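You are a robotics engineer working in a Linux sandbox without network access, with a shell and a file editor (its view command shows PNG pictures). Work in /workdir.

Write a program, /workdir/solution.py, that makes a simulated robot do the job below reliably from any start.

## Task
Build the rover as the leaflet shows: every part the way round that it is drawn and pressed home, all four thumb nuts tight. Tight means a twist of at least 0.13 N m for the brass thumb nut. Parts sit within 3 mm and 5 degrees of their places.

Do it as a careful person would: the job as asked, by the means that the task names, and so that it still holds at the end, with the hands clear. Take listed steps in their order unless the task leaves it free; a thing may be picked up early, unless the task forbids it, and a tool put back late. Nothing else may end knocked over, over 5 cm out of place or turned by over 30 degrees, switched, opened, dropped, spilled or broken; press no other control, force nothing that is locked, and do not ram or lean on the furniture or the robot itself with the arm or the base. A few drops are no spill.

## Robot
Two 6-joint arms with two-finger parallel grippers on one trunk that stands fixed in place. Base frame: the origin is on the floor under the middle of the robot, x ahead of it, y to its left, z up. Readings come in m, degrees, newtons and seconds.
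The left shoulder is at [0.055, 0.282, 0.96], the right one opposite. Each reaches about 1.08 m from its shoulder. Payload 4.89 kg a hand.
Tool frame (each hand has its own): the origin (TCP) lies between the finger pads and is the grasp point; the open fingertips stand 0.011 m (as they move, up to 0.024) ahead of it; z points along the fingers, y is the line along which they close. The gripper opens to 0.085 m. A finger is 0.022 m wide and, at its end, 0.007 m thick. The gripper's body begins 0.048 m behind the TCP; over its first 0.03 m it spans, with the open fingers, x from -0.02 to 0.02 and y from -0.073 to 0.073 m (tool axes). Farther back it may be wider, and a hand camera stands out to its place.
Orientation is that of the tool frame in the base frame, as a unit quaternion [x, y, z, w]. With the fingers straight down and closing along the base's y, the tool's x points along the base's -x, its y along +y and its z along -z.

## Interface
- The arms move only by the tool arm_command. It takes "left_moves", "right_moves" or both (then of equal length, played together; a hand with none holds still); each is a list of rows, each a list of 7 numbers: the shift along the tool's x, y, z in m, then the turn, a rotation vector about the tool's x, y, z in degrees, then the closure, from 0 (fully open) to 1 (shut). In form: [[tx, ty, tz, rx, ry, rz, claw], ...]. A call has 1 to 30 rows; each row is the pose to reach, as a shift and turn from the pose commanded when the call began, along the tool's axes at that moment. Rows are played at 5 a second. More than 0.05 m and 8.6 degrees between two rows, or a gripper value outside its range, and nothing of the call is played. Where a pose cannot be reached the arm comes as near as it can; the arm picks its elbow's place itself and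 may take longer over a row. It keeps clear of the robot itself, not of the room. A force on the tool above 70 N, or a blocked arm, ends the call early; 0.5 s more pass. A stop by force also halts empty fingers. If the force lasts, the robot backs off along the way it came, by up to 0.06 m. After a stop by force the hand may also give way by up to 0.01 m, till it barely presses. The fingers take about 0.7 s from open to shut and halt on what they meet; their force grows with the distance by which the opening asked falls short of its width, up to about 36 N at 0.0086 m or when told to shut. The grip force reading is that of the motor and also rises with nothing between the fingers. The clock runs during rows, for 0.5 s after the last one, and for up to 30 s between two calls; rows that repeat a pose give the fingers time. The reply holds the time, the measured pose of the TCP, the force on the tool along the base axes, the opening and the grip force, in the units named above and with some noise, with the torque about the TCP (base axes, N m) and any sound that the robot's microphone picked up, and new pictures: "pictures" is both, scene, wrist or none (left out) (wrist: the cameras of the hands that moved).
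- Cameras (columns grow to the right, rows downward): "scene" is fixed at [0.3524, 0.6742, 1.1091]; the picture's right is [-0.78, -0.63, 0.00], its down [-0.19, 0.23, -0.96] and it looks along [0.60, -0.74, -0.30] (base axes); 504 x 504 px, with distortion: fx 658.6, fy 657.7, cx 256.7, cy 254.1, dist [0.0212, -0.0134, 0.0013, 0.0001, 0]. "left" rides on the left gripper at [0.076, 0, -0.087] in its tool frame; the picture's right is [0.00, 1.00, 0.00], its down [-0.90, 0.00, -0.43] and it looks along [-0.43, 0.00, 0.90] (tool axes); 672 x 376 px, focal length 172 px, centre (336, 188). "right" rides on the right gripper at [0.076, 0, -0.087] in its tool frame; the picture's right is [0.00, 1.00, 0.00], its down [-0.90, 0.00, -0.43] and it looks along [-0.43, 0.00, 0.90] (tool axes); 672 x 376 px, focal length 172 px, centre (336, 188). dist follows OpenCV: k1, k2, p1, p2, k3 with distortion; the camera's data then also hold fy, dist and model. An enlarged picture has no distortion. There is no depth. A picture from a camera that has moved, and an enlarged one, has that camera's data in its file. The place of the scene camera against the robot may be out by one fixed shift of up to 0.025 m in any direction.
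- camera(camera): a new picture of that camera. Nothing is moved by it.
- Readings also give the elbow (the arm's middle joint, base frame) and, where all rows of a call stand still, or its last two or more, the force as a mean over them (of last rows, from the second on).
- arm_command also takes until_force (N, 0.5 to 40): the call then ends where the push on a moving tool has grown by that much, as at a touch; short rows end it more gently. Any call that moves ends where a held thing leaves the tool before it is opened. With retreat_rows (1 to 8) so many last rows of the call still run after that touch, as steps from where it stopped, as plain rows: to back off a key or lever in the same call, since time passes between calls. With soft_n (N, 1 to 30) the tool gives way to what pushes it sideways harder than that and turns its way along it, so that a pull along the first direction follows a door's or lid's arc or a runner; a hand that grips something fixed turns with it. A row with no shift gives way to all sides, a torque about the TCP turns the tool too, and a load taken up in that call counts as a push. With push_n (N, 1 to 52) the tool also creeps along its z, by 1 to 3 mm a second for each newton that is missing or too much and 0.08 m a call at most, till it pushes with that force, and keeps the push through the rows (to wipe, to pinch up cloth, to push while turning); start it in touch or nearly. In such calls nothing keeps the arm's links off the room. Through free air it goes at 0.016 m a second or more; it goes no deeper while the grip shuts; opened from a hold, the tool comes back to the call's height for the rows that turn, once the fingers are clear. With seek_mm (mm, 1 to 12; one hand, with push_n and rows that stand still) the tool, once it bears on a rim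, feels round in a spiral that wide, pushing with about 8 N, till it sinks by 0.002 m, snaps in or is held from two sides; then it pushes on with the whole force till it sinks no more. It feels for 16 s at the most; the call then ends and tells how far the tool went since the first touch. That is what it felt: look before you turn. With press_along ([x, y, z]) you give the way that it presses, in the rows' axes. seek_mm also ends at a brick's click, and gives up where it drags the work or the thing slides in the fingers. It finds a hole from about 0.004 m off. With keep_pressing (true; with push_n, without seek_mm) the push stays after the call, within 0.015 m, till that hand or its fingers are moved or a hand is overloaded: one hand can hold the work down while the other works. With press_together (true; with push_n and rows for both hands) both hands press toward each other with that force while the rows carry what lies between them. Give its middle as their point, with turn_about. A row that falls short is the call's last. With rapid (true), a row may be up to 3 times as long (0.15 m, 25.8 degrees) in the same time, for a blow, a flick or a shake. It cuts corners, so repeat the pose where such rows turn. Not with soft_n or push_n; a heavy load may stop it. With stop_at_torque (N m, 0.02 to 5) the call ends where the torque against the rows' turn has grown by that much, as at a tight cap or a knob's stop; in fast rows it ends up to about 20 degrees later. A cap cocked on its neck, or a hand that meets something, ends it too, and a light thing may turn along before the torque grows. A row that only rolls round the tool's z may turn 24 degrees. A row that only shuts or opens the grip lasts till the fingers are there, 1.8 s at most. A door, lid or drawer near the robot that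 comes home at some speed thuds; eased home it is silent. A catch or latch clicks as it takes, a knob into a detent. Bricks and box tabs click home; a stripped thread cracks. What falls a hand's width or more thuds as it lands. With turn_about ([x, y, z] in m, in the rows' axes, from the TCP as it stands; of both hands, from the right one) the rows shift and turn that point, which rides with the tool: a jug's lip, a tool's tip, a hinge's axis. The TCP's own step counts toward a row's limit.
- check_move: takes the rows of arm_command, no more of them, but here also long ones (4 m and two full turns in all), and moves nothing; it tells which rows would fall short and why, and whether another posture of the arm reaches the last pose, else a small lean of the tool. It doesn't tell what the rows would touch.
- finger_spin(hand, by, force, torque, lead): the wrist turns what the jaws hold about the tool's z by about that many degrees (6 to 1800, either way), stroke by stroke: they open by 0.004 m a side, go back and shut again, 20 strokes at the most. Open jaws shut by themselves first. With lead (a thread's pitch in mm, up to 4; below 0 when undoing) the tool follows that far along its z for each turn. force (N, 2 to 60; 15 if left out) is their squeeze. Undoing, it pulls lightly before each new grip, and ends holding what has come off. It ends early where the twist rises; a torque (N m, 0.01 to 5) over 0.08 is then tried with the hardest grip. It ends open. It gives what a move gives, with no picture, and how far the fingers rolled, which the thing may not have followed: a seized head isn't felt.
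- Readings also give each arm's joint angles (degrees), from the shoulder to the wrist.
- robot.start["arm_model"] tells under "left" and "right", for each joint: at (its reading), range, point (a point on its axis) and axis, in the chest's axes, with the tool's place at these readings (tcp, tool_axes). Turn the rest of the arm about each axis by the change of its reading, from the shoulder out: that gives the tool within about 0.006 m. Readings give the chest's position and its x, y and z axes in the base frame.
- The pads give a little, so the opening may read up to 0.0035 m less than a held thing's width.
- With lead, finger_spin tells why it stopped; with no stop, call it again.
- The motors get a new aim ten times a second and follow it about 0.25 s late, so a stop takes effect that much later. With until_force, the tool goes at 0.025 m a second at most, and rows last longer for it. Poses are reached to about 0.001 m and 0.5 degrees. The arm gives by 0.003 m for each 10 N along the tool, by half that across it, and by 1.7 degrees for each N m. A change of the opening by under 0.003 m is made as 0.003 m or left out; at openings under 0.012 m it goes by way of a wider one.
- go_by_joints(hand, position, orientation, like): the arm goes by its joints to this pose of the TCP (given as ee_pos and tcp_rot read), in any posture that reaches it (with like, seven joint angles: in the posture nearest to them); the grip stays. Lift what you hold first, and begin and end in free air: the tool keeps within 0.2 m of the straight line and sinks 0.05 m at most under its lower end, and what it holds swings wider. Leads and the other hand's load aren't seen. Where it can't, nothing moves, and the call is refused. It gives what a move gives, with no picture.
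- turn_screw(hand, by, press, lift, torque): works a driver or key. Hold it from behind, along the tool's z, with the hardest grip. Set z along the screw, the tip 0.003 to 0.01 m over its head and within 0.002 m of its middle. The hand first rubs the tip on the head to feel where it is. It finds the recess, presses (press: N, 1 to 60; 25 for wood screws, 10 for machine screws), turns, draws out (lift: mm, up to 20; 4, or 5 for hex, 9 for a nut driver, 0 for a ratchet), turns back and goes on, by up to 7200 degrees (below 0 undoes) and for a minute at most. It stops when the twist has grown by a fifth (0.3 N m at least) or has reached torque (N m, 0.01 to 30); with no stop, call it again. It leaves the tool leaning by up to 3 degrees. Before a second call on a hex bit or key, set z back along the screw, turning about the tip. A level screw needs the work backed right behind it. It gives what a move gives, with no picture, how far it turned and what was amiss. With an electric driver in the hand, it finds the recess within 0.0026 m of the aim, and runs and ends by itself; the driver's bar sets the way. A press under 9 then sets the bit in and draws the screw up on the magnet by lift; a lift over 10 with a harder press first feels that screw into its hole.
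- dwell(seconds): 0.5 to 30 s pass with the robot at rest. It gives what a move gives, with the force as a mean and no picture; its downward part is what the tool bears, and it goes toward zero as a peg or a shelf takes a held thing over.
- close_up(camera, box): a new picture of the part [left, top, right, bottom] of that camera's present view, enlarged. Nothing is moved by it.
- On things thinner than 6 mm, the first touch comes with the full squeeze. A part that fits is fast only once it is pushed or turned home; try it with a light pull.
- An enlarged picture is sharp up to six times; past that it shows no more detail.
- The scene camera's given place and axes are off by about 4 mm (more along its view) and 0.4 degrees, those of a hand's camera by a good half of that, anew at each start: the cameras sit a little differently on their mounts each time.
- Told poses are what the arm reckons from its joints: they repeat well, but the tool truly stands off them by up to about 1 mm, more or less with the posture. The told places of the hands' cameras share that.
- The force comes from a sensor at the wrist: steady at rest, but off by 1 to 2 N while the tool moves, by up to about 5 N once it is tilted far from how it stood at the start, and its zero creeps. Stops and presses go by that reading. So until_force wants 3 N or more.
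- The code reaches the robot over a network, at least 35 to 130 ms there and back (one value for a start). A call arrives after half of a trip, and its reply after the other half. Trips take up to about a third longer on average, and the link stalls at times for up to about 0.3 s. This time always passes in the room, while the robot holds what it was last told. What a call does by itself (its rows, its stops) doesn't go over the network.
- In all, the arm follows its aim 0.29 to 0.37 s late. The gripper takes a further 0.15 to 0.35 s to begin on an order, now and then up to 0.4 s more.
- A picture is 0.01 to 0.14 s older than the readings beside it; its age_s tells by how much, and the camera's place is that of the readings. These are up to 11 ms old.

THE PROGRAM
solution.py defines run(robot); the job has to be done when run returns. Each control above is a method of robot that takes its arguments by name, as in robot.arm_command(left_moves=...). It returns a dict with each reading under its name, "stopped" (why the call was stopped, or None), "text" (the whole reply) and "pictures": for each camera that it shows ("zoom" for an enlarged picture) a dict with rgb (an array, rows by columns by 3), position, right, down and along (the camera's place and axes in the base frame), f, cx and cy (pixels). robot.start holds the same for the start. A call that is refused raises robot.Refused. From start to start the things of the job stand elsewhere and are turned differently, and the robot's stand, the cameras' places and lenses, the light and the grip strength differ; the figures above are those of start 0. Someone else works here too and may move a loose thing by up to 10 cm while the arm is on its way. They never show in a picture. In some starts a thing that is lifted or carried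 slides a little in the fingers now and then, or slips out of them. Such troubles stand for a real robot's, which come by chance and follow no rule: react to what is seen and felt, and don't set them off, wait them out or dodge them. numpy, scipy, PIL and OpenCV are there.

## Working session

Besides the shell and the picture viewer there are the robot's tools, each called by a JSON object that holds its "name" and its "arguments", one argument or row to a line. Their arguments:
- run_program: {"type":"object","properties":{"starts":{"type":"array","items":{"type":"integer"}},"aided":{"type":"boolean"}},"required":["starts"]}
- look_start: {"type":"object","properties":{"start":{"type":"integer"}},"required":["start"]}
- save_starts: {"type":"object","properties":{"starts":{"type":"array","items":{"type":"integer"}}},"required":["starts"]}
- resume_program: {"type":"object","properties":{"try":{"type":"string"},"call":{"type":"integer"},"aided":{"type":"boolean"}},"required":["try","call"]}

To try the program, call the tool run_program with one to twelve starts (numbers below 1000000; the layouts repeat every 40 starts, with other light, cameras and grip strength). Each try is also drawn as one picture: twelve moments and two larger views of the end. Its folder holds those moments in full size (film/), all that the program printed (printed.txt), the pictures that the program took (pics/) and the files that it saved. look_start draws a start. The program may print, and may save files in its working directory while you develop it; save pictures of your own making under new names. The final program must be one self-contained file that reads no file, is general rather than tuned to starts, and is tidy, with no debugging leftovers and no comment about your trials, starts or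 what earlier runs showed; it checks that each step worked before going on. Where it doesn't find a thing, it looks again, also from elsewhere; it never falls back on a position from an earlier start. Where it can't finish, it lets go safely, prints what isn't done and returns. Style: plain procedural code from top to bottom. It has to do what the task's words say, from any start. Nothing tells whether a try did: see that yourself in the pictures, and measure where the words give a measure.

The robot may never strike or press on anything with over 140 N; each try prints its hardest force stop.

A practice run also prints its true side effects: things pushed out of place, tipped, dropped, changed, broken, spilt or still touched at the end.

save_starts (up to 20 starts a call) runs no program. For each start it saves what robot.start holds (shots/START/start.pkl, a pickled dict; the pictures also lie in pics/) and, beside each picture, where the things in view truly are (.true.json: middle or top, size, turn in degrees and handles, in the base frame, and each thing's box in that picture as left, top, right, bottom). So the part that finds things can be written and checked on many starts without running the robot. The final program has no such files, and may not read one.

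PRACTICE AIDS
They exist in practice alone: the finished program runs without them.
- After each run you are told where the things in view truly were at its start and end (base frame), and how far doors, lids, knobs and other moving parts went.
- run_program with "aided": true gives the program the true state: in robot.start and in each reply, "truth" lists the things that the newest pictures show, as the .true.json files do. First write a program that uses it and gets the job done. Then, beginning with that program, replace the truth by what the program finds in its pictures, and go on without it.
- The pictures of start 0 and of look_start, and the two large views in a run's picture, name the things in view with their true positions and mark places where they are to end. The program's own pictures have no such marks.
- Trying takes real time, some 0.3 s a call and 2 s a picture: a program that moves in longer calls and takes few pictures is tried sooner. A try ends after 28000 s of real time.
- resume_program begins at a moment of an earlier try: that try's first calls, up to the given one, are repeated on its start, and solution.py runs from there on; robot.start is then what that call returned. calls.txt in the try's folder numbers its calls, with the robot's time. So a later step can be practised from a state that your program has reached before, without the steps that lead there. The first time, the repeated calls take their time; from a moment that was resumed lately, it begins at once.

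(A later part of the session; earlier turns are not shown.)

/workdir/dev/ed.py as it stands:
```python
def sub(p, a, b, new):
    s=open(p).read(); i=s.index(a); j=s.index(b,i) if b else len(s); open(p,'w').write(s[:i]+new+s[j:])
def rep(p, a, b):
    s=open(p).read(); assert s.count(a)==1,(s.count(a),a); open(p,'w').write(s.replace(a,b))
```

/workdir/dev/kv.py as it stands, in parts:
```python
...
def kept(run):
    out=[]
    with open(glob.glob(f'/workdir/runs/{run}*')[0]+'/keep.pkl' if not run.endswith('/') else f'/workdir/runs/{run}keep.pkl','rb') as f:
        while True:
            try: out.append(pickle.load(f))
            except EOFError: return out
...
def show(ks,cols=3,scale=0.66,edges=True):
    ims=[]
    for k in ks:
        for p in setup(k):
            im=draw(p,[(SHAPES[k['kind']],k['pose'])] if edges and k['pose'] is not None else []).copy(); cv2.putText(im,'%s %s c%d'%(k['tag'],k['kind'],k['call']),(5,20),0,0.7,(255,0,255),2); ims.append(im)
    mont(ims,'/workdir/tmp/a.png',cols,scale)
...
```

{"name": "run_program", "arguments": {
  "starts": [34,4,6,2]
}}

```text
start 34: the program ran to its end; ended at 746 s after 503 calls; force stops 0; side effects: none; picture: runs/022_start34/film.png
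truly, at the start (base frame, m): rover chassis middle [0.649, 0.04, 0.767], turned -95.0 degrees; orange nine volt battery middle [0.543, 0.36, 0.753], turned -89.0 degrees; white spacer middle [0.758, 0.173, 0.754], turned -2.0 degrees; white spacer middle [0.541, 0.401, 0.759], turned 148.0 degrees; white spacer middle [0.604, 0.367, 0.759], turned -52.0 degrees; white spacer middle [0.49, 0.372, 0.759], turned 84.0 degrees; teal deck middle [0.712, 0.314, 0.764], turned 12.0 degrees; red-ended gear motor middle [0.529, 0.242, 0.756], turned -89.0 degrees; rover wheel middle [0.543, 0.283, 0.773], turned -91.0 degrees; blue-ended gear motor middle [0.592, -0.159, 0.756], turned -98.0 degrees; rover wheel middle [0.557, -0.208, 0.773], turned -92.0 degrees; red bumper middle [0.633, -0.09, 0.747], turned 15.0 degrees; brass thumb nut middle [0.716, -0.131, 0.751], turned -70.0 degrees; brass thumb nut middle [0.667, -0.216, 0.75], turned -62.0 degrees; brass thumb nut middle [0.718, -0.248, 0.75], turned 65.0 degrees; brass thumb nut middle [0.75, -0.304, 0.75], turned 171.0 degrees
truly, at the end (base frame, m): rover chassis middle [0.61, 0.029, 0.767], turned -180.0 degrees; orange nine volt battery middle [0.61, 0.003, 0.765], turned -180.0 degrees; white spacer middle [0.758, 0.099, 0.754], turned 84.0 degrees; white spacer middle [0.758, 0.015, 0.754], turned 76.0 degrees; white spacer middle [0.761, 0.099, 0.782], turned -58.0 degrees; white spacer middle [0.759, 0.1, 0.81], turned 42.0 degrees; teal deck middle [0.712, 0.314, 0.764], turned 12.0 degrees; red-ended gear motor middle [0.651, 0.003, 0.768], turned 180.0 degrees; rover wheel middle [0.668, 0.023, 0.769], turned -87.0 degrees; blue-ended gear motor middle [0.569, 0.003, 0.768], turned -180.0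 degrees; rover wheel middle [0.552, 0.023, 0.769], turned -89.0 degrees; red bumper middle [0.609, 0.105, 0.767], turned 0.0 degrees; brass thumb nut middle [0.716, -0.131, 0.751], turned -70.0 degrees; brass thumb nut middle [0.667, -0.216, 0.75], turned -62.0 degrees; brass thumb nut middle [0.718, -0.248, 0.75], turned 65.0 degrees; brass thumb nut middle [0.75, -0.304, 0.75], turned 171.0 degrees
Mishap: the bumper cannot be put in as it is held
Mishap: the spacer has turned in the fingers
Mishap: the spacer has turned in the fingers
Mishap: the spacer has turned in the fingers
Mishap: the arm did not get there
Mishap: the spacer has turned in the fingers
Mishap: the spacer has turned in the fingers
Mishap: the spacer was not found
Stopped, as it went wrong 7 times. Not built in: spacer, deck, nut, board, sensor, lamp

start 4: the program ran to its end; ended at 609 s after 466 calls; force stops 0; side effects: rv chassis on the floor; rv motor red on the floor; rv wheel red on the floor; rv motor blue on the floor; rv wheel blue on the floor; rv battery on the floor; picture: runs/022_start4/film.png
truly, at the start (base frame, m): rover chassis middle [0.86, -0.054, 0.767], turned -64.0 degrees; orange nine volt battery middle [0.758, 0.228, 0.753], turned -69.0 degrees; white spacer middle [0.692, 0.226, 0.754], turned -113.0 degrees; white spacer middle [0.856, 0.142, 0.759], turned 71.0 degrees; white spacer middle [0.852, 0.096, 0.759], turned -107.0 degrees; white spacer middle [0.686, 0.094, 0.754], turned 134.0 degrees; teal deck middle [0.93, 0.201, 0.764], turned -1.0 degrees; red-ended gear motor middle [0.778, 0.118, 0.756], turned -91.0 degrees; rover wheel middle [0.779, 0.174, 0.773], turned -93.0 degrees; blue-ended gear motor middle [0.757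, -0.252, 0.756], turned -90.0 degrees; rover wheel middle [0.757, -0.308, 0.773], turned -88.0 degrees; red bumper middle [0.84, -0.285, 0.756], turned -90.0 degrees; brass thumb nut middle [0.816, -0.197, 0.745], turned -109.0 degrees; brass thumb nut middle [0.698, -0.136, 0.745], turned -165.0 degrees; brass thumb nut middle [0.985, -0.201, 0.745], turned -73.0 degrees; brass thumb nut middle [0.985, -0.351, 0.745], turned 104.0 degrees
truly, at the end (base frame, m): rover chassis middle [0.896, -0.063, 0.03], turned 179.0 degrees; orange nine volt battery middle [0.832, -0.107, 0.008], turned 132.0 degrees; white spacer middle [0.692, 0.226, 0.754], turned -113.0 degrees; white spacer middle [0.856, 0.142, 0.759], turned 71.0 degrees; white spacer middle [0.852, 0.096, 0.759], turned -107.0 degrees; white spacer middle [0.686, 0.094, 0.754], turned 134.0 degrees; teal deck middle [0.93, 0.201, 0.764], turned -1.0 degrees; red-ended gear motor middle [0.937, -0.038, 0.028], turned 179.0 degrees; rover wheel middle [0.954, -0.058, 0.028], turned 86.0 degrees; blue-ended gear motor middle [0.855, -0.037, 0.028], turned 179.0 degrees; rover wheel middle [0.838, -0.056, 0.028], turned 54.0 degrees; red bumper middle [0.895, -0.139, 0.028], turned -1.0 degrees; brass thumb nut middle [0.816, -0.197, 0.745], turned -109.0 degrees; brass thumb nut middle [0.698, -0.136, 0.745], turned -165.0 degrees; brass thumb nut middle [0.985, -0.201, 0.745], turned -73.0 degrees; brass thumb nut middle [0.985, -0.351, 0.745], turned 105.0 degrees
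Mishap: the wheel is not home
Mishap: the rover is not where it was
Mishap: the rover is not where it was
Mishap: the wheel was not found
Mishap: the wheel was not found
Mishap: the wheel was not found
Mishap: the wheel was not found
Stopped, as it went wrong 7 times. Not built in: wheel, spacer, deck, nut, board, sensor, lamp

start 6: the program ran to its end; ended at 780 s after 580 calls; force stops 0; side effects: rv spacer0 on the floor; rv spacer3 on the floor; picture: runs/022_start6/film.png
truly, at the start (base frame, m): rover chassis middle [0.887, -0.103, 0.767], turned -66.0 degrees; orange nine volt battery middle [0.797, 0.235, 0.753], turned 164.0 degrees; white spacer middle [0.705, 0.172, 0.759], turned -175.0 degrees; white spacer middle [0.894, 0.098, 0.759], turned 162.0 degrees; white spacer middle [0.986, 0.176, 0.754], turned -13.0 degrees; white spacer middle [0.831, 0.071, 0.754], turned 127.0 degrees; teal deck middle [0.907, 0.198, 0.764], turned 0.0 degrees; red-ended gear motor middle [0.757, 0.112, 0.756], turned -90.0 degrees; rover wheel middle [0.757, 0.168, 0.773], turned -91.0 degrees; blue-ended gear motor middle [0.751, -0.259, 0.756], turned -89.0 degrees; rover wheel middle [0.752, -0.315, 0.773], turned -88.0 degrees; red bumper middle [0.834, -0.291, 0.756], turned -89.0 degrees; brass thumb nut middle [0.872, -0.311, 0.75], turned 36.0 degrees; brass thumb nut middle [0.702, -0.112, 0.745], turned 18.0 degrees; brass thumb nut middle [0.94, -0.422, 0.75], turned 150.0 degrees; brass thumb nut middle [0.979, -0.275, 0.745], turned 84.0 degrees
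truly, at the end (base frame, m): rover chassis middle [0.774, -0.023, 0.767], turned 90.0 degrees; orange nine volt battery middle [0.748, -0.024, 0.765], turned 91.0 degrees; white spacer middle [0.617, 0.021, 0.006], turned -103.0 degrees; white spacer middle [0.815, 0.015, 0.771], turned -149.0 degrees; white spacer middle [0.699, -0.06, 0.771], turned -16.0 degrees; white spacer middle [0.546, -0.094, 0.006], turned -31.0 degrees; teal deck middle [0.907, 0.198, 0.764], turned 0.0 degrees; red-ended gear motor middle [0.748, -0.064, 0.768], turned 90.0 degrees; rover wheel middle [0.767, 0.035, 0.769], turned 151.0 degrees; blue-ended gear motor middle [0.748, 0.018, 0.768], turned 91.0 degrees; rover wheel middle [0.768, -0.081, 0.769], turned 1.0 degrees; red bumper middle [0.85, -0.023, 0.768], turned -90.0 degrees; brass thumb nut middle [0.872, -0.311, 0.75], turned 36.0 degrees; brass thumb nut middle [0.702, -0.112, 0.745], turned 18.0 degrees; brass thumb nut middle [0.941, -0.422, 0.75], turned 150.0 degrees; brass thumb nut middle [0.98, -0.275, 0.745], turned 84.0 degrees
Mishap: the spacer has turned in the fingers
Mishap: the spacer has turned in the fingers
Mishap: the spacer was not found
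Mishap: the spacer was not found
Mishap: the spacer is not where it was
Mishap: the spacer was not found
Mishap: the spacer is not where it was
Mishap: the spacer was not found
Mishap: the spacer was not found
Stopped, as it went wrong 7 times. Not built in: spacer, deck, nut, board, sensor, lamp

start 2: the program ran to its end; ended at 764 s after 512 calls; force stops 0; side effects: rv spacer0 on the floor; picture: runs/022_start2/film.png
truly, at the start (base frame, m): rover chassis middle [0.777, 0.119, 0.767], turned 103.0 degrees; orange nine volt battery middle [0.747, 0.414, 0.753], turned -147.0 degrees; white spacer middle [0.804, 0.365, 0.759], turned -108.0 degrees; white spacer middle [0.683, 0.425, 0.754], turned 12.0 degrees; white spacer middle [0.943, 0.22, 0.754], turned 139.0 degrees; white spacer middle [0.838, 0.435, 0.759], turned 176.0 degrees; teal deck middle [0.907, 0.348, 0.764], turned 0.0 degrees; red-ended gear motor middle [0.757, 0.262, 0.756], turned -90.0 degrees; rover wheel middle [0.757, 0.318, 0.773], turned -92.0 degrees; blue-ended gear motor middle [0.778, -0.114, 0.756], turned -90.0 degrees; rover wheel middle [0.778, -0.17, 0.773], turned -87.0 degrees; red bumper middle [0.861, -0.147, 0.756], turned -90.0 degrees; brass thumb nut middle [0.97, -0.049, 0.745], turned 83.0 degrees; brass thumb nut middle [0.764, -0.041, 0.745], turned 156.0 degrees; brass thumb nut middle [0.741, -0.251, 0.75], turned -99.0 degrees; brass thumb nut middle [0.972, -0.263, 0.75], turned -30.0 degrees
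truly, at the end (base frame, m): rover chassis middle [0.785, 0.083, 0.767], turned 88.0 degrees; orange nine volt battery middle [0.759, 0.084, 0.765], turned 89.0 degrees; white spacer middle [0.6, 0.0, 0.014], turned 169.0 degrees; white spacer middle [0.711, -0.043, 0.754], turned 8.0 degrees; white spacer middle [0.828, 0.119, 0.771], turned 132.0 degrees; white spacer middle [0.712, 0.186, 0.754], turned -153.0 degrees; teal deck middle [0.907, 0.348, 0.764], turned 0.0 degrees; red-ended gear motor middle [0.758, 0.043, 0.768], turned 88.0 degrees; rover wheel middle [0.781, 0.141, 0.769], turned 89.0 degrees; blue-ended gear motor middle [0.76, 0.125, 0.77], turned 88.0 degrees; rover wheel middle [0.777, 0.025, 0.769], turned 175.0 degrees; red bumper middle [0.861, 0.081, 0.768], turned -92.0 degrees; brass thumb nut middle [0.97, -0.049, 0.745], turned 83.0 degrees; brass thumb nut middle [0.764, -0.041, 0.745], turned 156.0 degrees; brass thumb nut middle [0.741, -0.251, 0.75], turned -99.0 degrees; brass thumb nut middle [0.972, -0.263, 0.75], turned -30.0 degrees
Mishap: the spacer has turned in the fingers
Mishap: the spacer has turned in the fingers
Mishap: the spacer has turned in the fingers
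Mishap: the spacer has turned in the fingers
Mishap: the spacer has turned in the fingers
Mishap: the spacer has turned in the fingers
Mishap: the spacer has turned in the fingers
Stopped, as it went wrong 7 times. Not built in: spacer, deck, nut, board, sensor, lamp
```

```bash
cd /workdir; grep -n "MARK" runs/022_start4/log.txt | head -30; sed -n '/MARK blue motor/,/TROUBLE/p' runs/022_start4/log.txt | cut -c1-230
```

```text
5:  63 c44 === MARK stock cpu 33 real 167
14:  90 c59 === MARK chassis cpu 37 real 207
20: 107 c69 === MARK held cpu 38 real 229
32: 122 c82 === MARK battery cpu 39 real 257
38: 140 c92 === MARK held cpu 40 real 276
53: 159 c108 === MARK bumper cpu 41 real 301
59: 175 c118 === MARK held cpu 42 real 316
71: 190 c131 === MARK red motor cpu 43 real 338
77: 205 c141 === MARK held cpu 44 real 353
89: 220 c154 === MARK blue motor cpu 46 real 379
95: 238 c164 === MARK held cpu 47 real 407
105: 250 c175 === MARK wheel in cpu 48 real 434
115: 268 c185 === MARK wheel cpu 48 real 462
121: 282 c195 === MARK held cpu 49 real 485
131: 295 c206 === MARK wheel in cpu 51 real 512
142: 312 c215 === MARK trouble cpu 51 real 539
150: 362 c258 === MARK held cpu 69 real 633
154: 366 c261 === MARK trouble cpu 69 real 645
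164: 406 c302 === MARK held cpu 75 real 725
168: 410 c305 === MARK trouble cpu 76 real 739
175: 464 c348 === MARK trouble cpu 100 real 850
179: 508 c387 === MARK trouble cpu 116 real 947
183: 554 c426 === MARK trouble cpu 135 real 1039
187: 601 c465 === MARK trouble cpu 157 real 1133
 220 c154 === MARK blue motor cpu 46 real 379
 226 c158 examine wheel [779.3 180.  773. ] [ 47.5  89.2 131.6] -> [779.1 181.6 772.7] [179.3  90.   -0.1] [0.64]
 226 c158 plan left 2.9 24 tilts [0, 0] [  0.  -12.4   6. ] [-90.   0. -90.]
 231 c160 pick wheel left width 56 70 last look [-0.2 -0.3 -0.5] [-0.  0.  0.] 0.81
 233 c161   > arm_co {'left_moves': 8, 'until_force': 6} F[0.1, -0.7, 0.4] T[0.11, 0.01, -0.01] o70.1 
 235 c162 gripped [-0.4  0.   0.1] [-0.  -0.2 -0.4] 55.5
 238 c164 === MARK held cpu 47 real 407
 240 c166 hold wheel [ 0.3 -0.1 -0.3] [-0.   0.   0.2] 0.60 slid [ 0.4 -0.1 -0.4] [-0.  -0.   0.1] 0.60
 240 c167 rover [801.4 -82.9 739.8] [-179.7    0.     0. ] 0.52
 243 c169 hold wheel [ 0.1 -0.5 -0.5] [-0.1 -0.1  0.3] 0.67 slid [ 0.4 -0.5 -0.9] [-0.1 -0.   0. ] 0.68
 243 c170 rover [801.5 -83.3 740.1] [179.8   0.1  -0. ] 0.40
 243 c170 lined up [ 0.22 -0.05 15.61]
 246 c171   > arm_co {'left_moves': 5, 'until_force': 12} F[-0.1, -0.5, 0.2] T[0.04, 0.11, -0.01] o55.5 
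 246 c172 rover [801.5 -83.5 740.7] [-179.9   -0.    -0. ] 0.41
 246 c172 went in [ 0.63 -0.75  0.1 ] [-0.1, -0.5, 0.2]
 246 c172 pressed [ 0.63 -0.75  0.1 ] [-0.1, -0.5, 0.2]
 250 c175 === MARK wheel in cpu 48 real 434
 250 c175 easiest left 1.6666667 1.8912043528082405
 253 c177 rover [802.  -82.4 740.6] [-179.9    0.1   -0.1] 0.41
 256 c178   > arm_co {'left_moves': 9, 'until_force': 8} F[1.1, -0.3, 0.5] T[0.09, 0.15, -0.02] o56.4 
 256 c178 pinch at [ 0.3 -0.3  0. ] [ 0.  -0.3 -0. ]
 261 c179   > arm_co {'left_moves': 1} F[1.3, -0.1, 2.5] T[0.06, 0.17, -0.03] o44.3 heard: snap
 261 c179 pinched 44.3 32.0
 263 c180 pinched 44.3 31.7
 266 c183 rover [800.8 -82.8 741.5] [178.7  -0.1  -0. ] 0.21
 266 c184 seated [-0.2  0.5  1.1] [ 0.1 -1.2  0.9] 0.32
 268 c185 === MARK wheel cpu 48 real 462
 273 c189 examine wheel [ 758.5 -315.2  774.1] [-93.4  84.8  93.3] -> [ 758.5 -316.2  773.7] [ 1.7 90.  -1.9] [0.59]
 273 c189 plan right 3.2 0 tilts [0, 0] [  0.  -12.4   6. ] [90.  0. 90.]
 275 c191 pick wheel right width 56 70 last look [ 0.  -0.1 -0.6] [-0.  0.  0.] 0.69
 278 c192   > arm_co {'right_moves': 8, 'until_force': 6} F[-0.1, 0.2, 0.3] T[-0.04, 0.0, 0.03] o70.4 
 280 c193 gripped [0.2 0.5 0.7] [ 0.1  0.1 -0.1] 55.5
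 282 c195 === MARK held cpu 49 real 485
 285 c197 hold wheel [-1.3  0.3 -0.1] [-0.  -0.  -0.1] 0.60 slid [-1.4  0.3  0. ] [-0.   0.  -0.1] 0.60
 285 c198 rover [801.  -82.5 740.3] [-180.     0.1   -0. ] 0.65
 288 c200 hold wheel [-1.1  0.5  0.1] [ 0.  -0.  -0.1] 0.55 slid [-1.2  0.5  0.3] [ 0.  0. -0.] 0.54
 288 c201 rover [800.9 -82.4 740.1] [180.    0.2  -0. ] 0.68
 288 c201 lined up [-0.09  0.65 15.79]
 291 c202   > arm_co {'right_moves': 5, 'until_force': 12} F[0.2, 0.0, -0.1] T[0.02, 0.06, 0.02] o55.5 
 291 c203 rover [798.7 -82.5 740.2] [179.9   0.2  -0. ] 0.63
 291 c203 went in [ 0.45 -0.64  2.26] [0.2, 0.0, -0.1]
 291 c203 pressed [ 0.45 -0.64  2.26] [0.2, 0.0, -0.1]
 295 c206 === MARK wheel in cpu 51 real 512
 295 c206 easiest right 1.6666667 2.0033560146293468
 298 c208 rover [798.9 -82.7 740.2] [179.9   0.1   0. ] 0.56
 301 c209   > arm_co {'right_moves': 9, 'until_force': 8} F[0.1, 0.0, 0.2] T[0.0, 0.03, 0.02] o56.4 
 301 c209 pinch at [-0.2 -0.5 -0.3] [-0.3 -0.3 -0.2]
 306 c210   > arm_co {'right_moves': 1} F[-0.2, -0.4, 0.4] T[-0.12, -0.09, 0.0] o45.0 heard: snap
 306 c210 pinched 45.0 30.9
 308 c211 pinched 45.0 31.7
 312 c214 rover [800.  -82.3 739.6] [-179.7    0.     0. ] 0.19
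 312 c215 seated [ 0.2 -0.2  2.2] [-0.1  0.1 -0.1] 0.59
 312 c215 TROUBLE the wheel is not home
```

View /workdir/runs/022_start4/film.png

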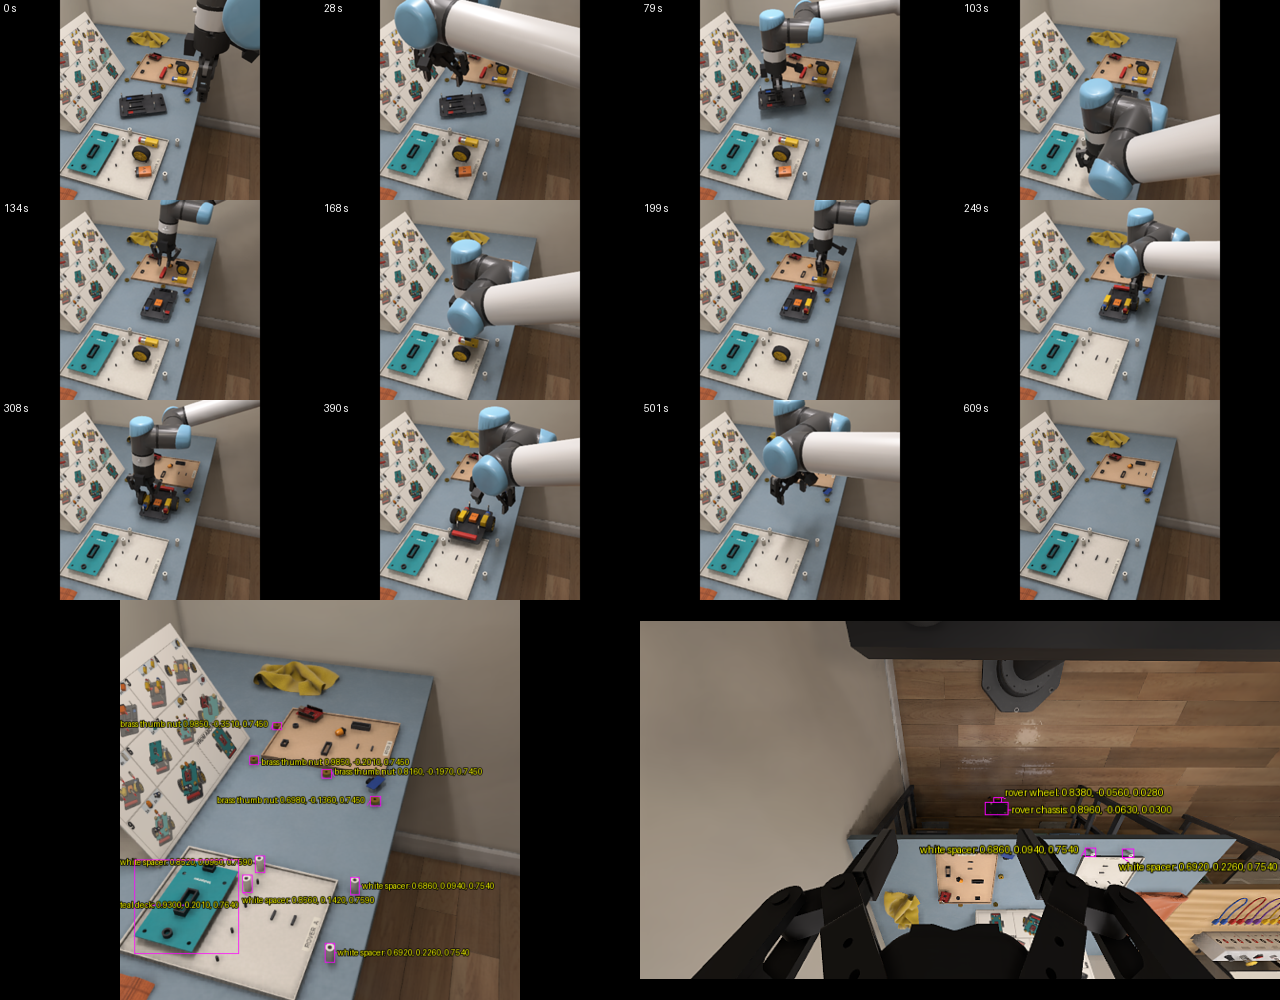

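```bash
cd /workdir; for s in 34 6 2; do echo == $s; grep -E "hold spacer|pick spacer|TROUBLE|seated|pinched|went in|sought|snap" runs/022_start$s/log.txt | cut -c1-170 | sed 's/arm_co.*heard/heard/' | head -60; done
```

```text
== 34
 109 c76 went in [-0.58  0.15  0.26] [0.7, -1.2, 0.4]
 115 c81 seated [0.3 0.2 0.2] [-0.1  1.6  0.3] 0.76
 173 c109 TROUBLE the bumper cannot be put in as it is held
 216 c157 went in [-0.15  0.41  0.17] [0.0, -0.1, 5.0]
 226 c162   > heard: snap
 228 c165 seated [ 0.   0.4 -0.2] [0.1 3.5 0.4] 0.76
 251 c183 went in [0.42 0.19 0.82] [0.0, -0.1, 3.1]
 253 c184   > heard: snap
 257 c188 seated [0.  0.  0.3] [-0.1 -0.3  0.1] 0.78
 281 c206 went in [-0.01  0.26  1.42] [-0.8, -1.4, 5.2]
 283 c207   > heard: snap
 287 c211 seated [-0.1  0.1  0.6] [ 0.2 -0.9  0.1] 0.77
 313 c230 went in [-0.33 -0.15  2.32] [1.0, -0.7, -0.2]
 329 c237   > heard: snap
 329 c237 pinched 44.4 33.6
 330 c238 pinched 44.4 33.4
 334 c242 seated [-0.1 -0.3  0. ] [-0.   0.2 -0.1] 0.47
 362 c261 went in [-0.04 -0.35  1.08] [-0.9, -0.6, 0.5]
 377 c268   > heard: snap
 377 c268 pinched 44.4 33.4
 379 c269 pinched 44.4 34.0
 382 c273 seated [-0.   0.  -0.1] [-0.   0.1 -0.1] 0.40
 420 c280 pick spacer left width 12.9 26.9 last look [0.3 0.  0. ] [-0.  0.  0.] 0.27
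 429 c286 hold spacer [ 0.2  0.2 -0. ] [ 0.  -0.   0.2] 0.09 slid [ 1.2  0.2 -1.3] [-0.  -0.  -0.8] 0.09
 429 c286 TROUBLE the spacer has turned in the fingers
 490 c323 pick spacer left width 12.9 26.9 last look [-0.3  0.   0.1] [-0.  0.  0.] 0.34
 500 c329 hold spacer [-0.3  0.4 -0.1] [ 0.   0.4 -0.1] 0.10 slid [-0.1  0.4 -0.4] [ 0.   0.3 -0.3] 0.10
 500 c329 TROUBLE the spacer has turned in the fingers
 553 c366 pick spacer left width 12.9 26.9 last look [-0.3 -0.   0.1] [-0.  0.  0.] 0.32
 562 c372 hold spacer [-0.6  0.2 -0.1] [-0.  0.  0.] 0.09 slid [ 0.   0.2 -1.1] [-0.   0.  -0.6] 0.09
 562 c372 TROUBLE the spacer has turned in the fingers
 565 c373 TROUBLE the arm did not get there
 620 c410 pick spacer left width 12.9 26.9 last look [-0.2  0.2  0. ] [-0.  0.  0.] 0.38
 629 c416 hold spacer [-0.6  0.1 -0.1] [-0.  -0.1  0.1] 0.10 slid [ 0.4  0.  -1.7] [-0.  -0.1 -0.7] 0.11
 629 c416 TROUBLE the spacer has turned in the fingers
 679 c453 pick spacer left width 12.9 26.9 last look [0.4 0.  0.1] [-0.  0.  0.] 0.46
 689 c459 hold spacer [ 1.1 -0.3  0.1] [-0.2  0.1 -0.2] 0.17 slid [13.6  0.  -1.4] [ 0.  -0.  11.9] 0.20
 689 c459 TROUBLE the spacer has turned in the fingers
 734 c502 TROUBLE the spacer was not found
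== 6
 108 c76 went in [-0.65  0.38 -0.39] [0.8, -0.1, 0.7]
 114 c81 seated [ 0.1 -0.1  1.2] [-0.5 -0.4 -0.6] 0.62
 138 c99 went in [-0.    0.58  0.71] [1.5, -0.3, 2.3]
 148 c107 seated [-0.   0.4  0.9] [-0.1  3.7 -0.2] 0.78
 172 c125 went in [-0.   -0.05  1.  ] [0.5, -0.4, 2.6]
 174 c126   > heard: snap
 178 c130 seated [-0.1  0.   0.1] [ 0.  -0.8 -0.1] 0.75
 203 c148 went in [0.31 0.54 0.97] [0.4, -0.3, 2.0]
 205 c149   > heard: snap
 209 c153 seated [0.  0.  0.1] [ 0.1 -0.3 -0. ] 0.76
 235 c172 went in [ 0.34 -0.38  0.67] [-0.8, 1.0, -0.8]
 250 c179   > heard: snap
 250 c179 pinched 44.4 32.2
 251 c180 pinched 44.4 31.6
 254 c184 seated [0.1 0.4 1.6] [-0.  -0.8 -0.1] 0.48
 280 c203 went in [-0.44 -0.93  8.9 ] [0.2, -1.1, -1.0]
 283 c208 went in [-0.16 -0.72  3.77] [0.1, -0.5, -0.2]
 298 c215   > heard: snap
 298 c215 pinched 44.4 31.7
 300 c216 pinched 44.4 31.8
 303 c220 seated [-0.   0.2 -0.1] [ 0.  -0.2 -0.2] 0.47
 339 c227 pick spacer left width 12.9 26.9 last look [0.4 0.2 0.1] [-0.  0.  0.] 0.46
 347 c233 hold spacer [0.2 0.1 0. ] [ 0.  -0.1  0.1] 0.23 slid [ 1.2  0.1 -1.9] [ 0.  -0.1 -1.1] 0.26
 351 c236 went in [-0.08  0.14 25.42] [0.5, -0.2, 0.2]
 356 c241 seated [-0.1 -0.  -0.8] [ 0.   1.6 -0.5] 0.36
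 390 c248 pick spacer left width 12.9 26.9 last look [-0.3  0.3  0.1] [-0.  0.  0.] 0.32
 398 c254 hold spacer [0.  0.3 0. ] [-0.   0.3 -0.1] 0.14 slid [ 1.5  0.3 -2.3] [ 0.   0.2 -1.2] 0.14
 398 c254 TROUBLE the spacer has turned in the fingers
 451 c291 pick spacer left width 12.9 26.9 last look [-0.3  0.2  0.1] [-0.  0.  0.] 0.38
 459 c297 hold spacer [-0.6  0.2 -0. ] [-0.   0.2 -0.1] 0.13 slid [ 0.5  0.2 -1.8] [ 0.   0.2 -0.9] 0.14
 459 c297 TROUBLE the spacer has turned in the fingers
 508 c334 pick spacer left width 12.9 26.9 last look [-0.1  0.1  0. ] [-0.  0.  0.] 0.41
 517 c340 hold spacer [0.2 0.  0. ] [-0.1  0.3  0.3] 0.38 slid [ 0.5  0.  -0.4] [-0.1  0.3  0.1] 0.38
 520 c343 went in [-0.56  0.4  24.39] [-0.1, 0.5, -0.2]
 525 c348 seated [-0.3  0.1  0.3] [ 0.   1.  -0.9] 0.39
 544 c361 TROUBLE the spacer was not found
 586 c400 TROUBLE the spacer was not found
 618 c431 TROUBLE the spacer is not where it was
 657 c470 TROUBLE the spacer was not found
 692 c501 TROUBLE the spacer is not where it was
 728 c540 TROUBLE the spacer was not found
 769 c579 TROUBLE the spacer was not found
== 2
 111 c76 went in [ 0.02  0.06 -0.08] [-0.3, 0.3, 0.2]
 117 c81 seated [0.2 0.  0.9] [-0.2 -0.3  0.6] 0.62
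 142 c99 went in [-0.41  1.13  2.35] [0.5, 1.6, 5.2]
 154 c107 seated [-0.   0.3  0.4] [-0.2  2.8  0.7] 0.76
 180 c125 went in [ 0.43 -0.06  1.14] [-0.3, 0.4, 2.5]
 181 c126   > heard: snap
 185 c130 seated [-0.   0.   0.1] [-0.2 -1.   0.1] 0.78
 211 c148 went in [ 0.68 -0.05  1.44] [-0.3, -0.5, 3.6]
 213 c149   > heard: snap
 217 c153 seated [0.1 0.1 1.7] [ 0.  -0.8  0.8] 0.77
 243 c172 went in [ 0.08 -0.47  4.91] [0.5, 0.1, -0.6]
 259 c179   > heard: snap
 259 c179 pinched 44.9 31.6
 261 c180 pinched 44.9 32.1
 264 c184 seated [-0.3 -0.2  0.1] [-0.   0.4 -2.4] 0.53
 289 c203 went in [-0.12 -0.45  1.44] [-0.6, -0.7, 0.7]
 304 c210   > heard: snap
 304 c210 pinched 44.4 31.8
 306 c211 pinched 44.4 31.7
 309 c215 seated [ 0. -0. -0.] [-0.1  0.3 -0.1] 0.40
 347 c222 pick spacer left width 12.9 26.9 last look [-0.1  0.   0.1] [-0.  0.  0.] 0.40
 355 c228 hold spacer [-0.3 -0.2 -0.1] [ 0.1 -0.2  0.2] 0.34 slid [-0.3 -0.2 -0.1] [ 0.1 -0.2  0.1] 0.35
 359 c231 went in [ 0.04 -0.5  24.57] [-0.1, -0.4, -0.3]
 364 c236 seated [-0.2  0.  -0.6] [ 0.   1.4 -0.1] 0.39
 387 c243 pick spacer left width 12.9 26.9 last look [-0.1  0.1  0.1] [-0.  0.  0.] 0.49
 396 c249 hold spacer [-0.3 -0.1 -0.1] [ 0.  -0.2 -0.1] 0.15 slid [ 0.7 -0.2 -1.6] [-0.  -0.1 -0.5] 0.17
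 396 c249 TROUBLE the spacer has turned in the fingers
 450 c286 pick spacer left width 12.9 26.9 last look [0.1 0.1 0.2] [-0.  0.  0.] 0.39
 460 c292 hold spacer [ 0.3 -0.1 -0. ] [-0.  -0.1  0.2] 0.17 slid [ 0.8 -0.1 -0.8] [-0.  -0.1 -0.2] 0.18
 460 c292 TROUBLE the spacer has turned in the fingers
 509 c329 pick spacer right width 12.9 26.9 last look [ 0.2 -0.1  0.1] [-0.  0.  0.] 0.34
 518 c335 hold spacer [0. 1. 0.] [-0.  -0.1  0.1] 0.11 slid [-0.7  0.9  1.1] [-0.  -0.   0.5] 0.10
 518 c335 TROUBLE the spacer has turned in the fingers
 563 c372 pick spacer left width 12.9 26.9 last look [ 0.2 -0.1  0.1] [-0.  0.  0.] 0.36
 573 c378 hold spacer [-0.8 -0.1 -0.1] [-0.  -0.1  0.1] 0.09 slid [ 0.4 -0.1 -1.9] [-0.   0.  -0.5] 0.10
 573 c378 TROUBLE the spacer has turned in the fingers
 631 c415 pick spacer right width 12.9 26.9 last look [0.1 0.1 0.1] [-0.  0.  0.] 0.36
 639 c421 hold spacer [0.2 1.  0. ] [-0.  -0.   0.3] 0.11 slid [-0.8  0.9  1.8] [-0.  -0.1  1.5] 0.11
 639 c421 TROUBLE the spacer has turned in the fingers
 688 c458 pick spacer right width 12.9 26.9 last look [ 0.1  0.1 -0. ] [-0.  0.  0.] 0.36
 696 c464 hold spacer [0.6 1.  0.1] [-0.   0.1 -0.2] 0.09 slid [-0.   0.9  1.5] [-0.  -0.   1.6] 0.10
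 696 c464 TROUBLE the spacer has turned in the fingers
 744 c501 pick spacer left width 12.9 26.9 last look [0.1 0.  0.1] [-0.  0.  0.] 0.37
 752 c507 hold spacer [ 0.1  0.1 -0.1] [-0.   0.   0.1] 0.12 slid [ 1.   0.2 -1.4] [-0.   0.1 -0.5] 0.13
 752 c507 TROUBLE the spacer has turned in the fingers
```

```bash
cd /workdir/dev; cat > t6.py <<'E'
from kv import *
K=[k for r in ('022_start34/','022_start2/','022_start6/') for k in kept(r) if k['kind']=='spacer' and k['tag']=='hold']
show(K[0:1]+K[4:9]+K[-3:],3,0.62)
E
python t6.py; for s in 6 2; do sed -n '/MARK battery/,/MARK bumper/p' ../runs/022_start$s/log.txt | cut -c1-200; done; sed -n '/MARK battery/,/TROUBLE/p' ../runs/022_start34/log.txt | cut -c1-200 | tail -8
```

```text
 115 c82 === MARK battery cpu 40 real 237
 120 c86 examine bumper [ 836.2 -289.   749.3] [90.9 -1.6 -9. ] -> [ 836.7 -290.4  752.1] [90.7 -5.2  0. ] [0.64 0.47]
 120 c86 plan right 3.5 1 tilts [5, 0] [-0.   0.  28.4] [ -0.   0. 180.]
 126 c88 pick bumper right width 15 29 last look [ 0.2  0.6 -0.1] [-0.  0.  0.] 0.73
 128 c89   > arm_co {'right_moves': 8, 'until_force': 6} F[0.8, 0.1, 0.6] T[-0.04, 0.13, 0.01] o29.7 
 129 c90 gripped [-0.4 -0.7 -0. ] [ 0.   0.2 -0.1] 15.6
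 132 c92 === MARK held cpu 41 real 257
 134 c94 hold bumper [-0.2  0.1 -0. ] [-0.1  0.  -0.3] 0.17 slid [ 0.3 -1.8 -0.7] [-0.  -0.4  0.4] 0.71
 134 c95 rover [773.5 -33.8 739.9] [-89.9   0.    0. ] 0.60
 136 c97 hold bumper [-0.1 -0.1 -0. ] [ 0.2 -0.1  0. ] 0.72 slid [-1.1 -0.1  0.1] [ 0.2 -0.   1.5] 0.68
 136 c98 rover [773.5 -33.8 739.8] [-89.8   0.    0. ] 0.54
 136 c98 lined up [-0.1   0.31 10.7 ]
 138 c99   > arm_co {'right_moves': 5, 'until_force': 12} F[1.5, -0.3, 2.3] T[0.05, 0.01, 0.0] o15.3 
 138 c99 went in [-0.    0.58  0.71] [1.5, -0.3, 2.3]
 138 c99 pressed [-0.    0.58  0.71] [1.5, -0.3, 2.3]
 141 c101 easiest right 1.0495487 1.5190161165945546
 144 c103   > arm_co {'right_moves': 3, 'until_force': 8} F[0.5, -0.2, 0.2] T[0.02, 0.08, 0.01] o85.2 
 147 c104   > arm_co {'right_moves': 10, 'push_n': 50, 'press_along': [0.0, 0.02, 1.0]} F[-7.0, -5.1, 49.9] T[-0.24, 0.56, 0.08] o86.1 
 147 c104 pushed [1.  0.3 0.4] [ 0.   0.2 -0.4]
 148 c106 rover [772.7 -34.1 739.8] [-89.9  -0.   -0. ] 0.54
 148 c107 seated [-0.   0.4  0.9] [-0.1  3.7 -0.2] 0.78
 150 c108 === MARK bumper cpu 42 real 282
 118 c82 === MARK battery cpu 41 real 253
 124 c86 examine bumper [ 861.1 -144.1  750. ] [89.7 -3.  -2.3] -> [ 861.  -146.2  752.1] [89.8 -0.  -0. ] [0.72 0.72]
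 124 c86 plan right 6.0 1 tilts [30, 30] [-6.   0.  28.4] [ -0.   0. 150.]
 129 c88 pick bumper right width 15 29 last look [0.1 1.6 0. ] [-0.  0.  0.] 0.77
 131 c89   > arm_co {'right_moves': 8, 'until_force': 6} F[-0.8, 0.2, 0.7] T[-0.08, -0.07, -0.09] o29.3 
 133 c90 gripped [0.3 0.  0.1] [ 0.1 -0.3  0.1] 14.9
 135 c92 === MARK held cpu 43 real 272
 138 c94 hold bumper [-0.1  0.3  0.1] [-0.1 -0.  -0.2] 0.81 slid [-0.5  0.3  0.8] [-0.1  0.  -0.4] 0.81
 138 c95 rover [783.6  87.5 740.3] [-89.9   0.    0.1] 0.60
 140 c97 hold bumper [0.1 0.2 0. ] [-0.1 -0.1 -0.2] 0.77 slid [-0.5  0.2  1.1] [-0.  -0.  -0.6] 0.77
 140 c98 rover [783.7  87.3 740.2] [-89.9  -0.    0.1] 0.53
 140 c98 lined up [-0.   -0.36 10.97]
 142 c99   > arm_co {'right_moves': 5, 'until_force': 12} F[0.5, 1.6, 5.2] T[-0.15, -0.14, -0.08] o14.9 
 142 c99 went in [-0.41  1.13  2.35] [0.5, 1.6, 5.2]
 142 c99 pressed [-0.41  1.13  2.35] [0.5, 1.6, 5.2]
 146 c101 easiest right 1.0495467 2.208155489700135
 150 c103   > arm_co {'right_moves': 3, 'until_force': 8} F[-0.7, 0.3, 0.1] T[-0.05, -0.08, -0.01] o85.2 
 152 c104   > arm_co {'right_moves': 10, 'push_n': 50, 'press_along': [-0.0, 0.02, 1.0]} F[-3.8, -4.8, 49.2] T[-0.19, 0.53, -0.01] o85.9 
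 152 c104 pushed [2.  0.2 0.7] [ 0.2  0.3 -0.4]
 154 c106 rover [784.5  87.6 740. ] [-90.8  -0.    0.1] 0.58
 154 c107 seated [-0.   0.3  0.4] [-0.2  2.8  0.7] 0.76
 155 c108 === MARK bumper cpu 44 real 296
 156 c100 plan left 6.7 1 tilts [60, 30] [ 1.7  0.  21. ] [-180.    0.  150.]
 163 c102 pick bumper left width 15 29 last look [-0.  -0.3 -0.5] [-0.  0.  0.] 0.60
 165 c103   > arm_co {'left_moves': 8, 'until_force': 6} F[-1.9, -3.2, -2.8] T[0.33, -0.48, 0.27] o28.8 
 167 c104 gripped [ 0.3 -0.3  0.7] [0.  0.1 0.2] 14.8
 169 c106 === MARK held cpu 49 real 309
 173 c108 hold bumper [ 0.6 -0.   0.2] [0.3 0.1 0.1] 0.78 slid [-0.   0.   1.3] [ 0.3  0.1 -0.3] 0.79
 173 c109 rover [606.5  28.7 739.9] [-0.5  0.1  0.1] 0.58
 173 c109 TROUBLE the bumper cannot be put in as it is held
```

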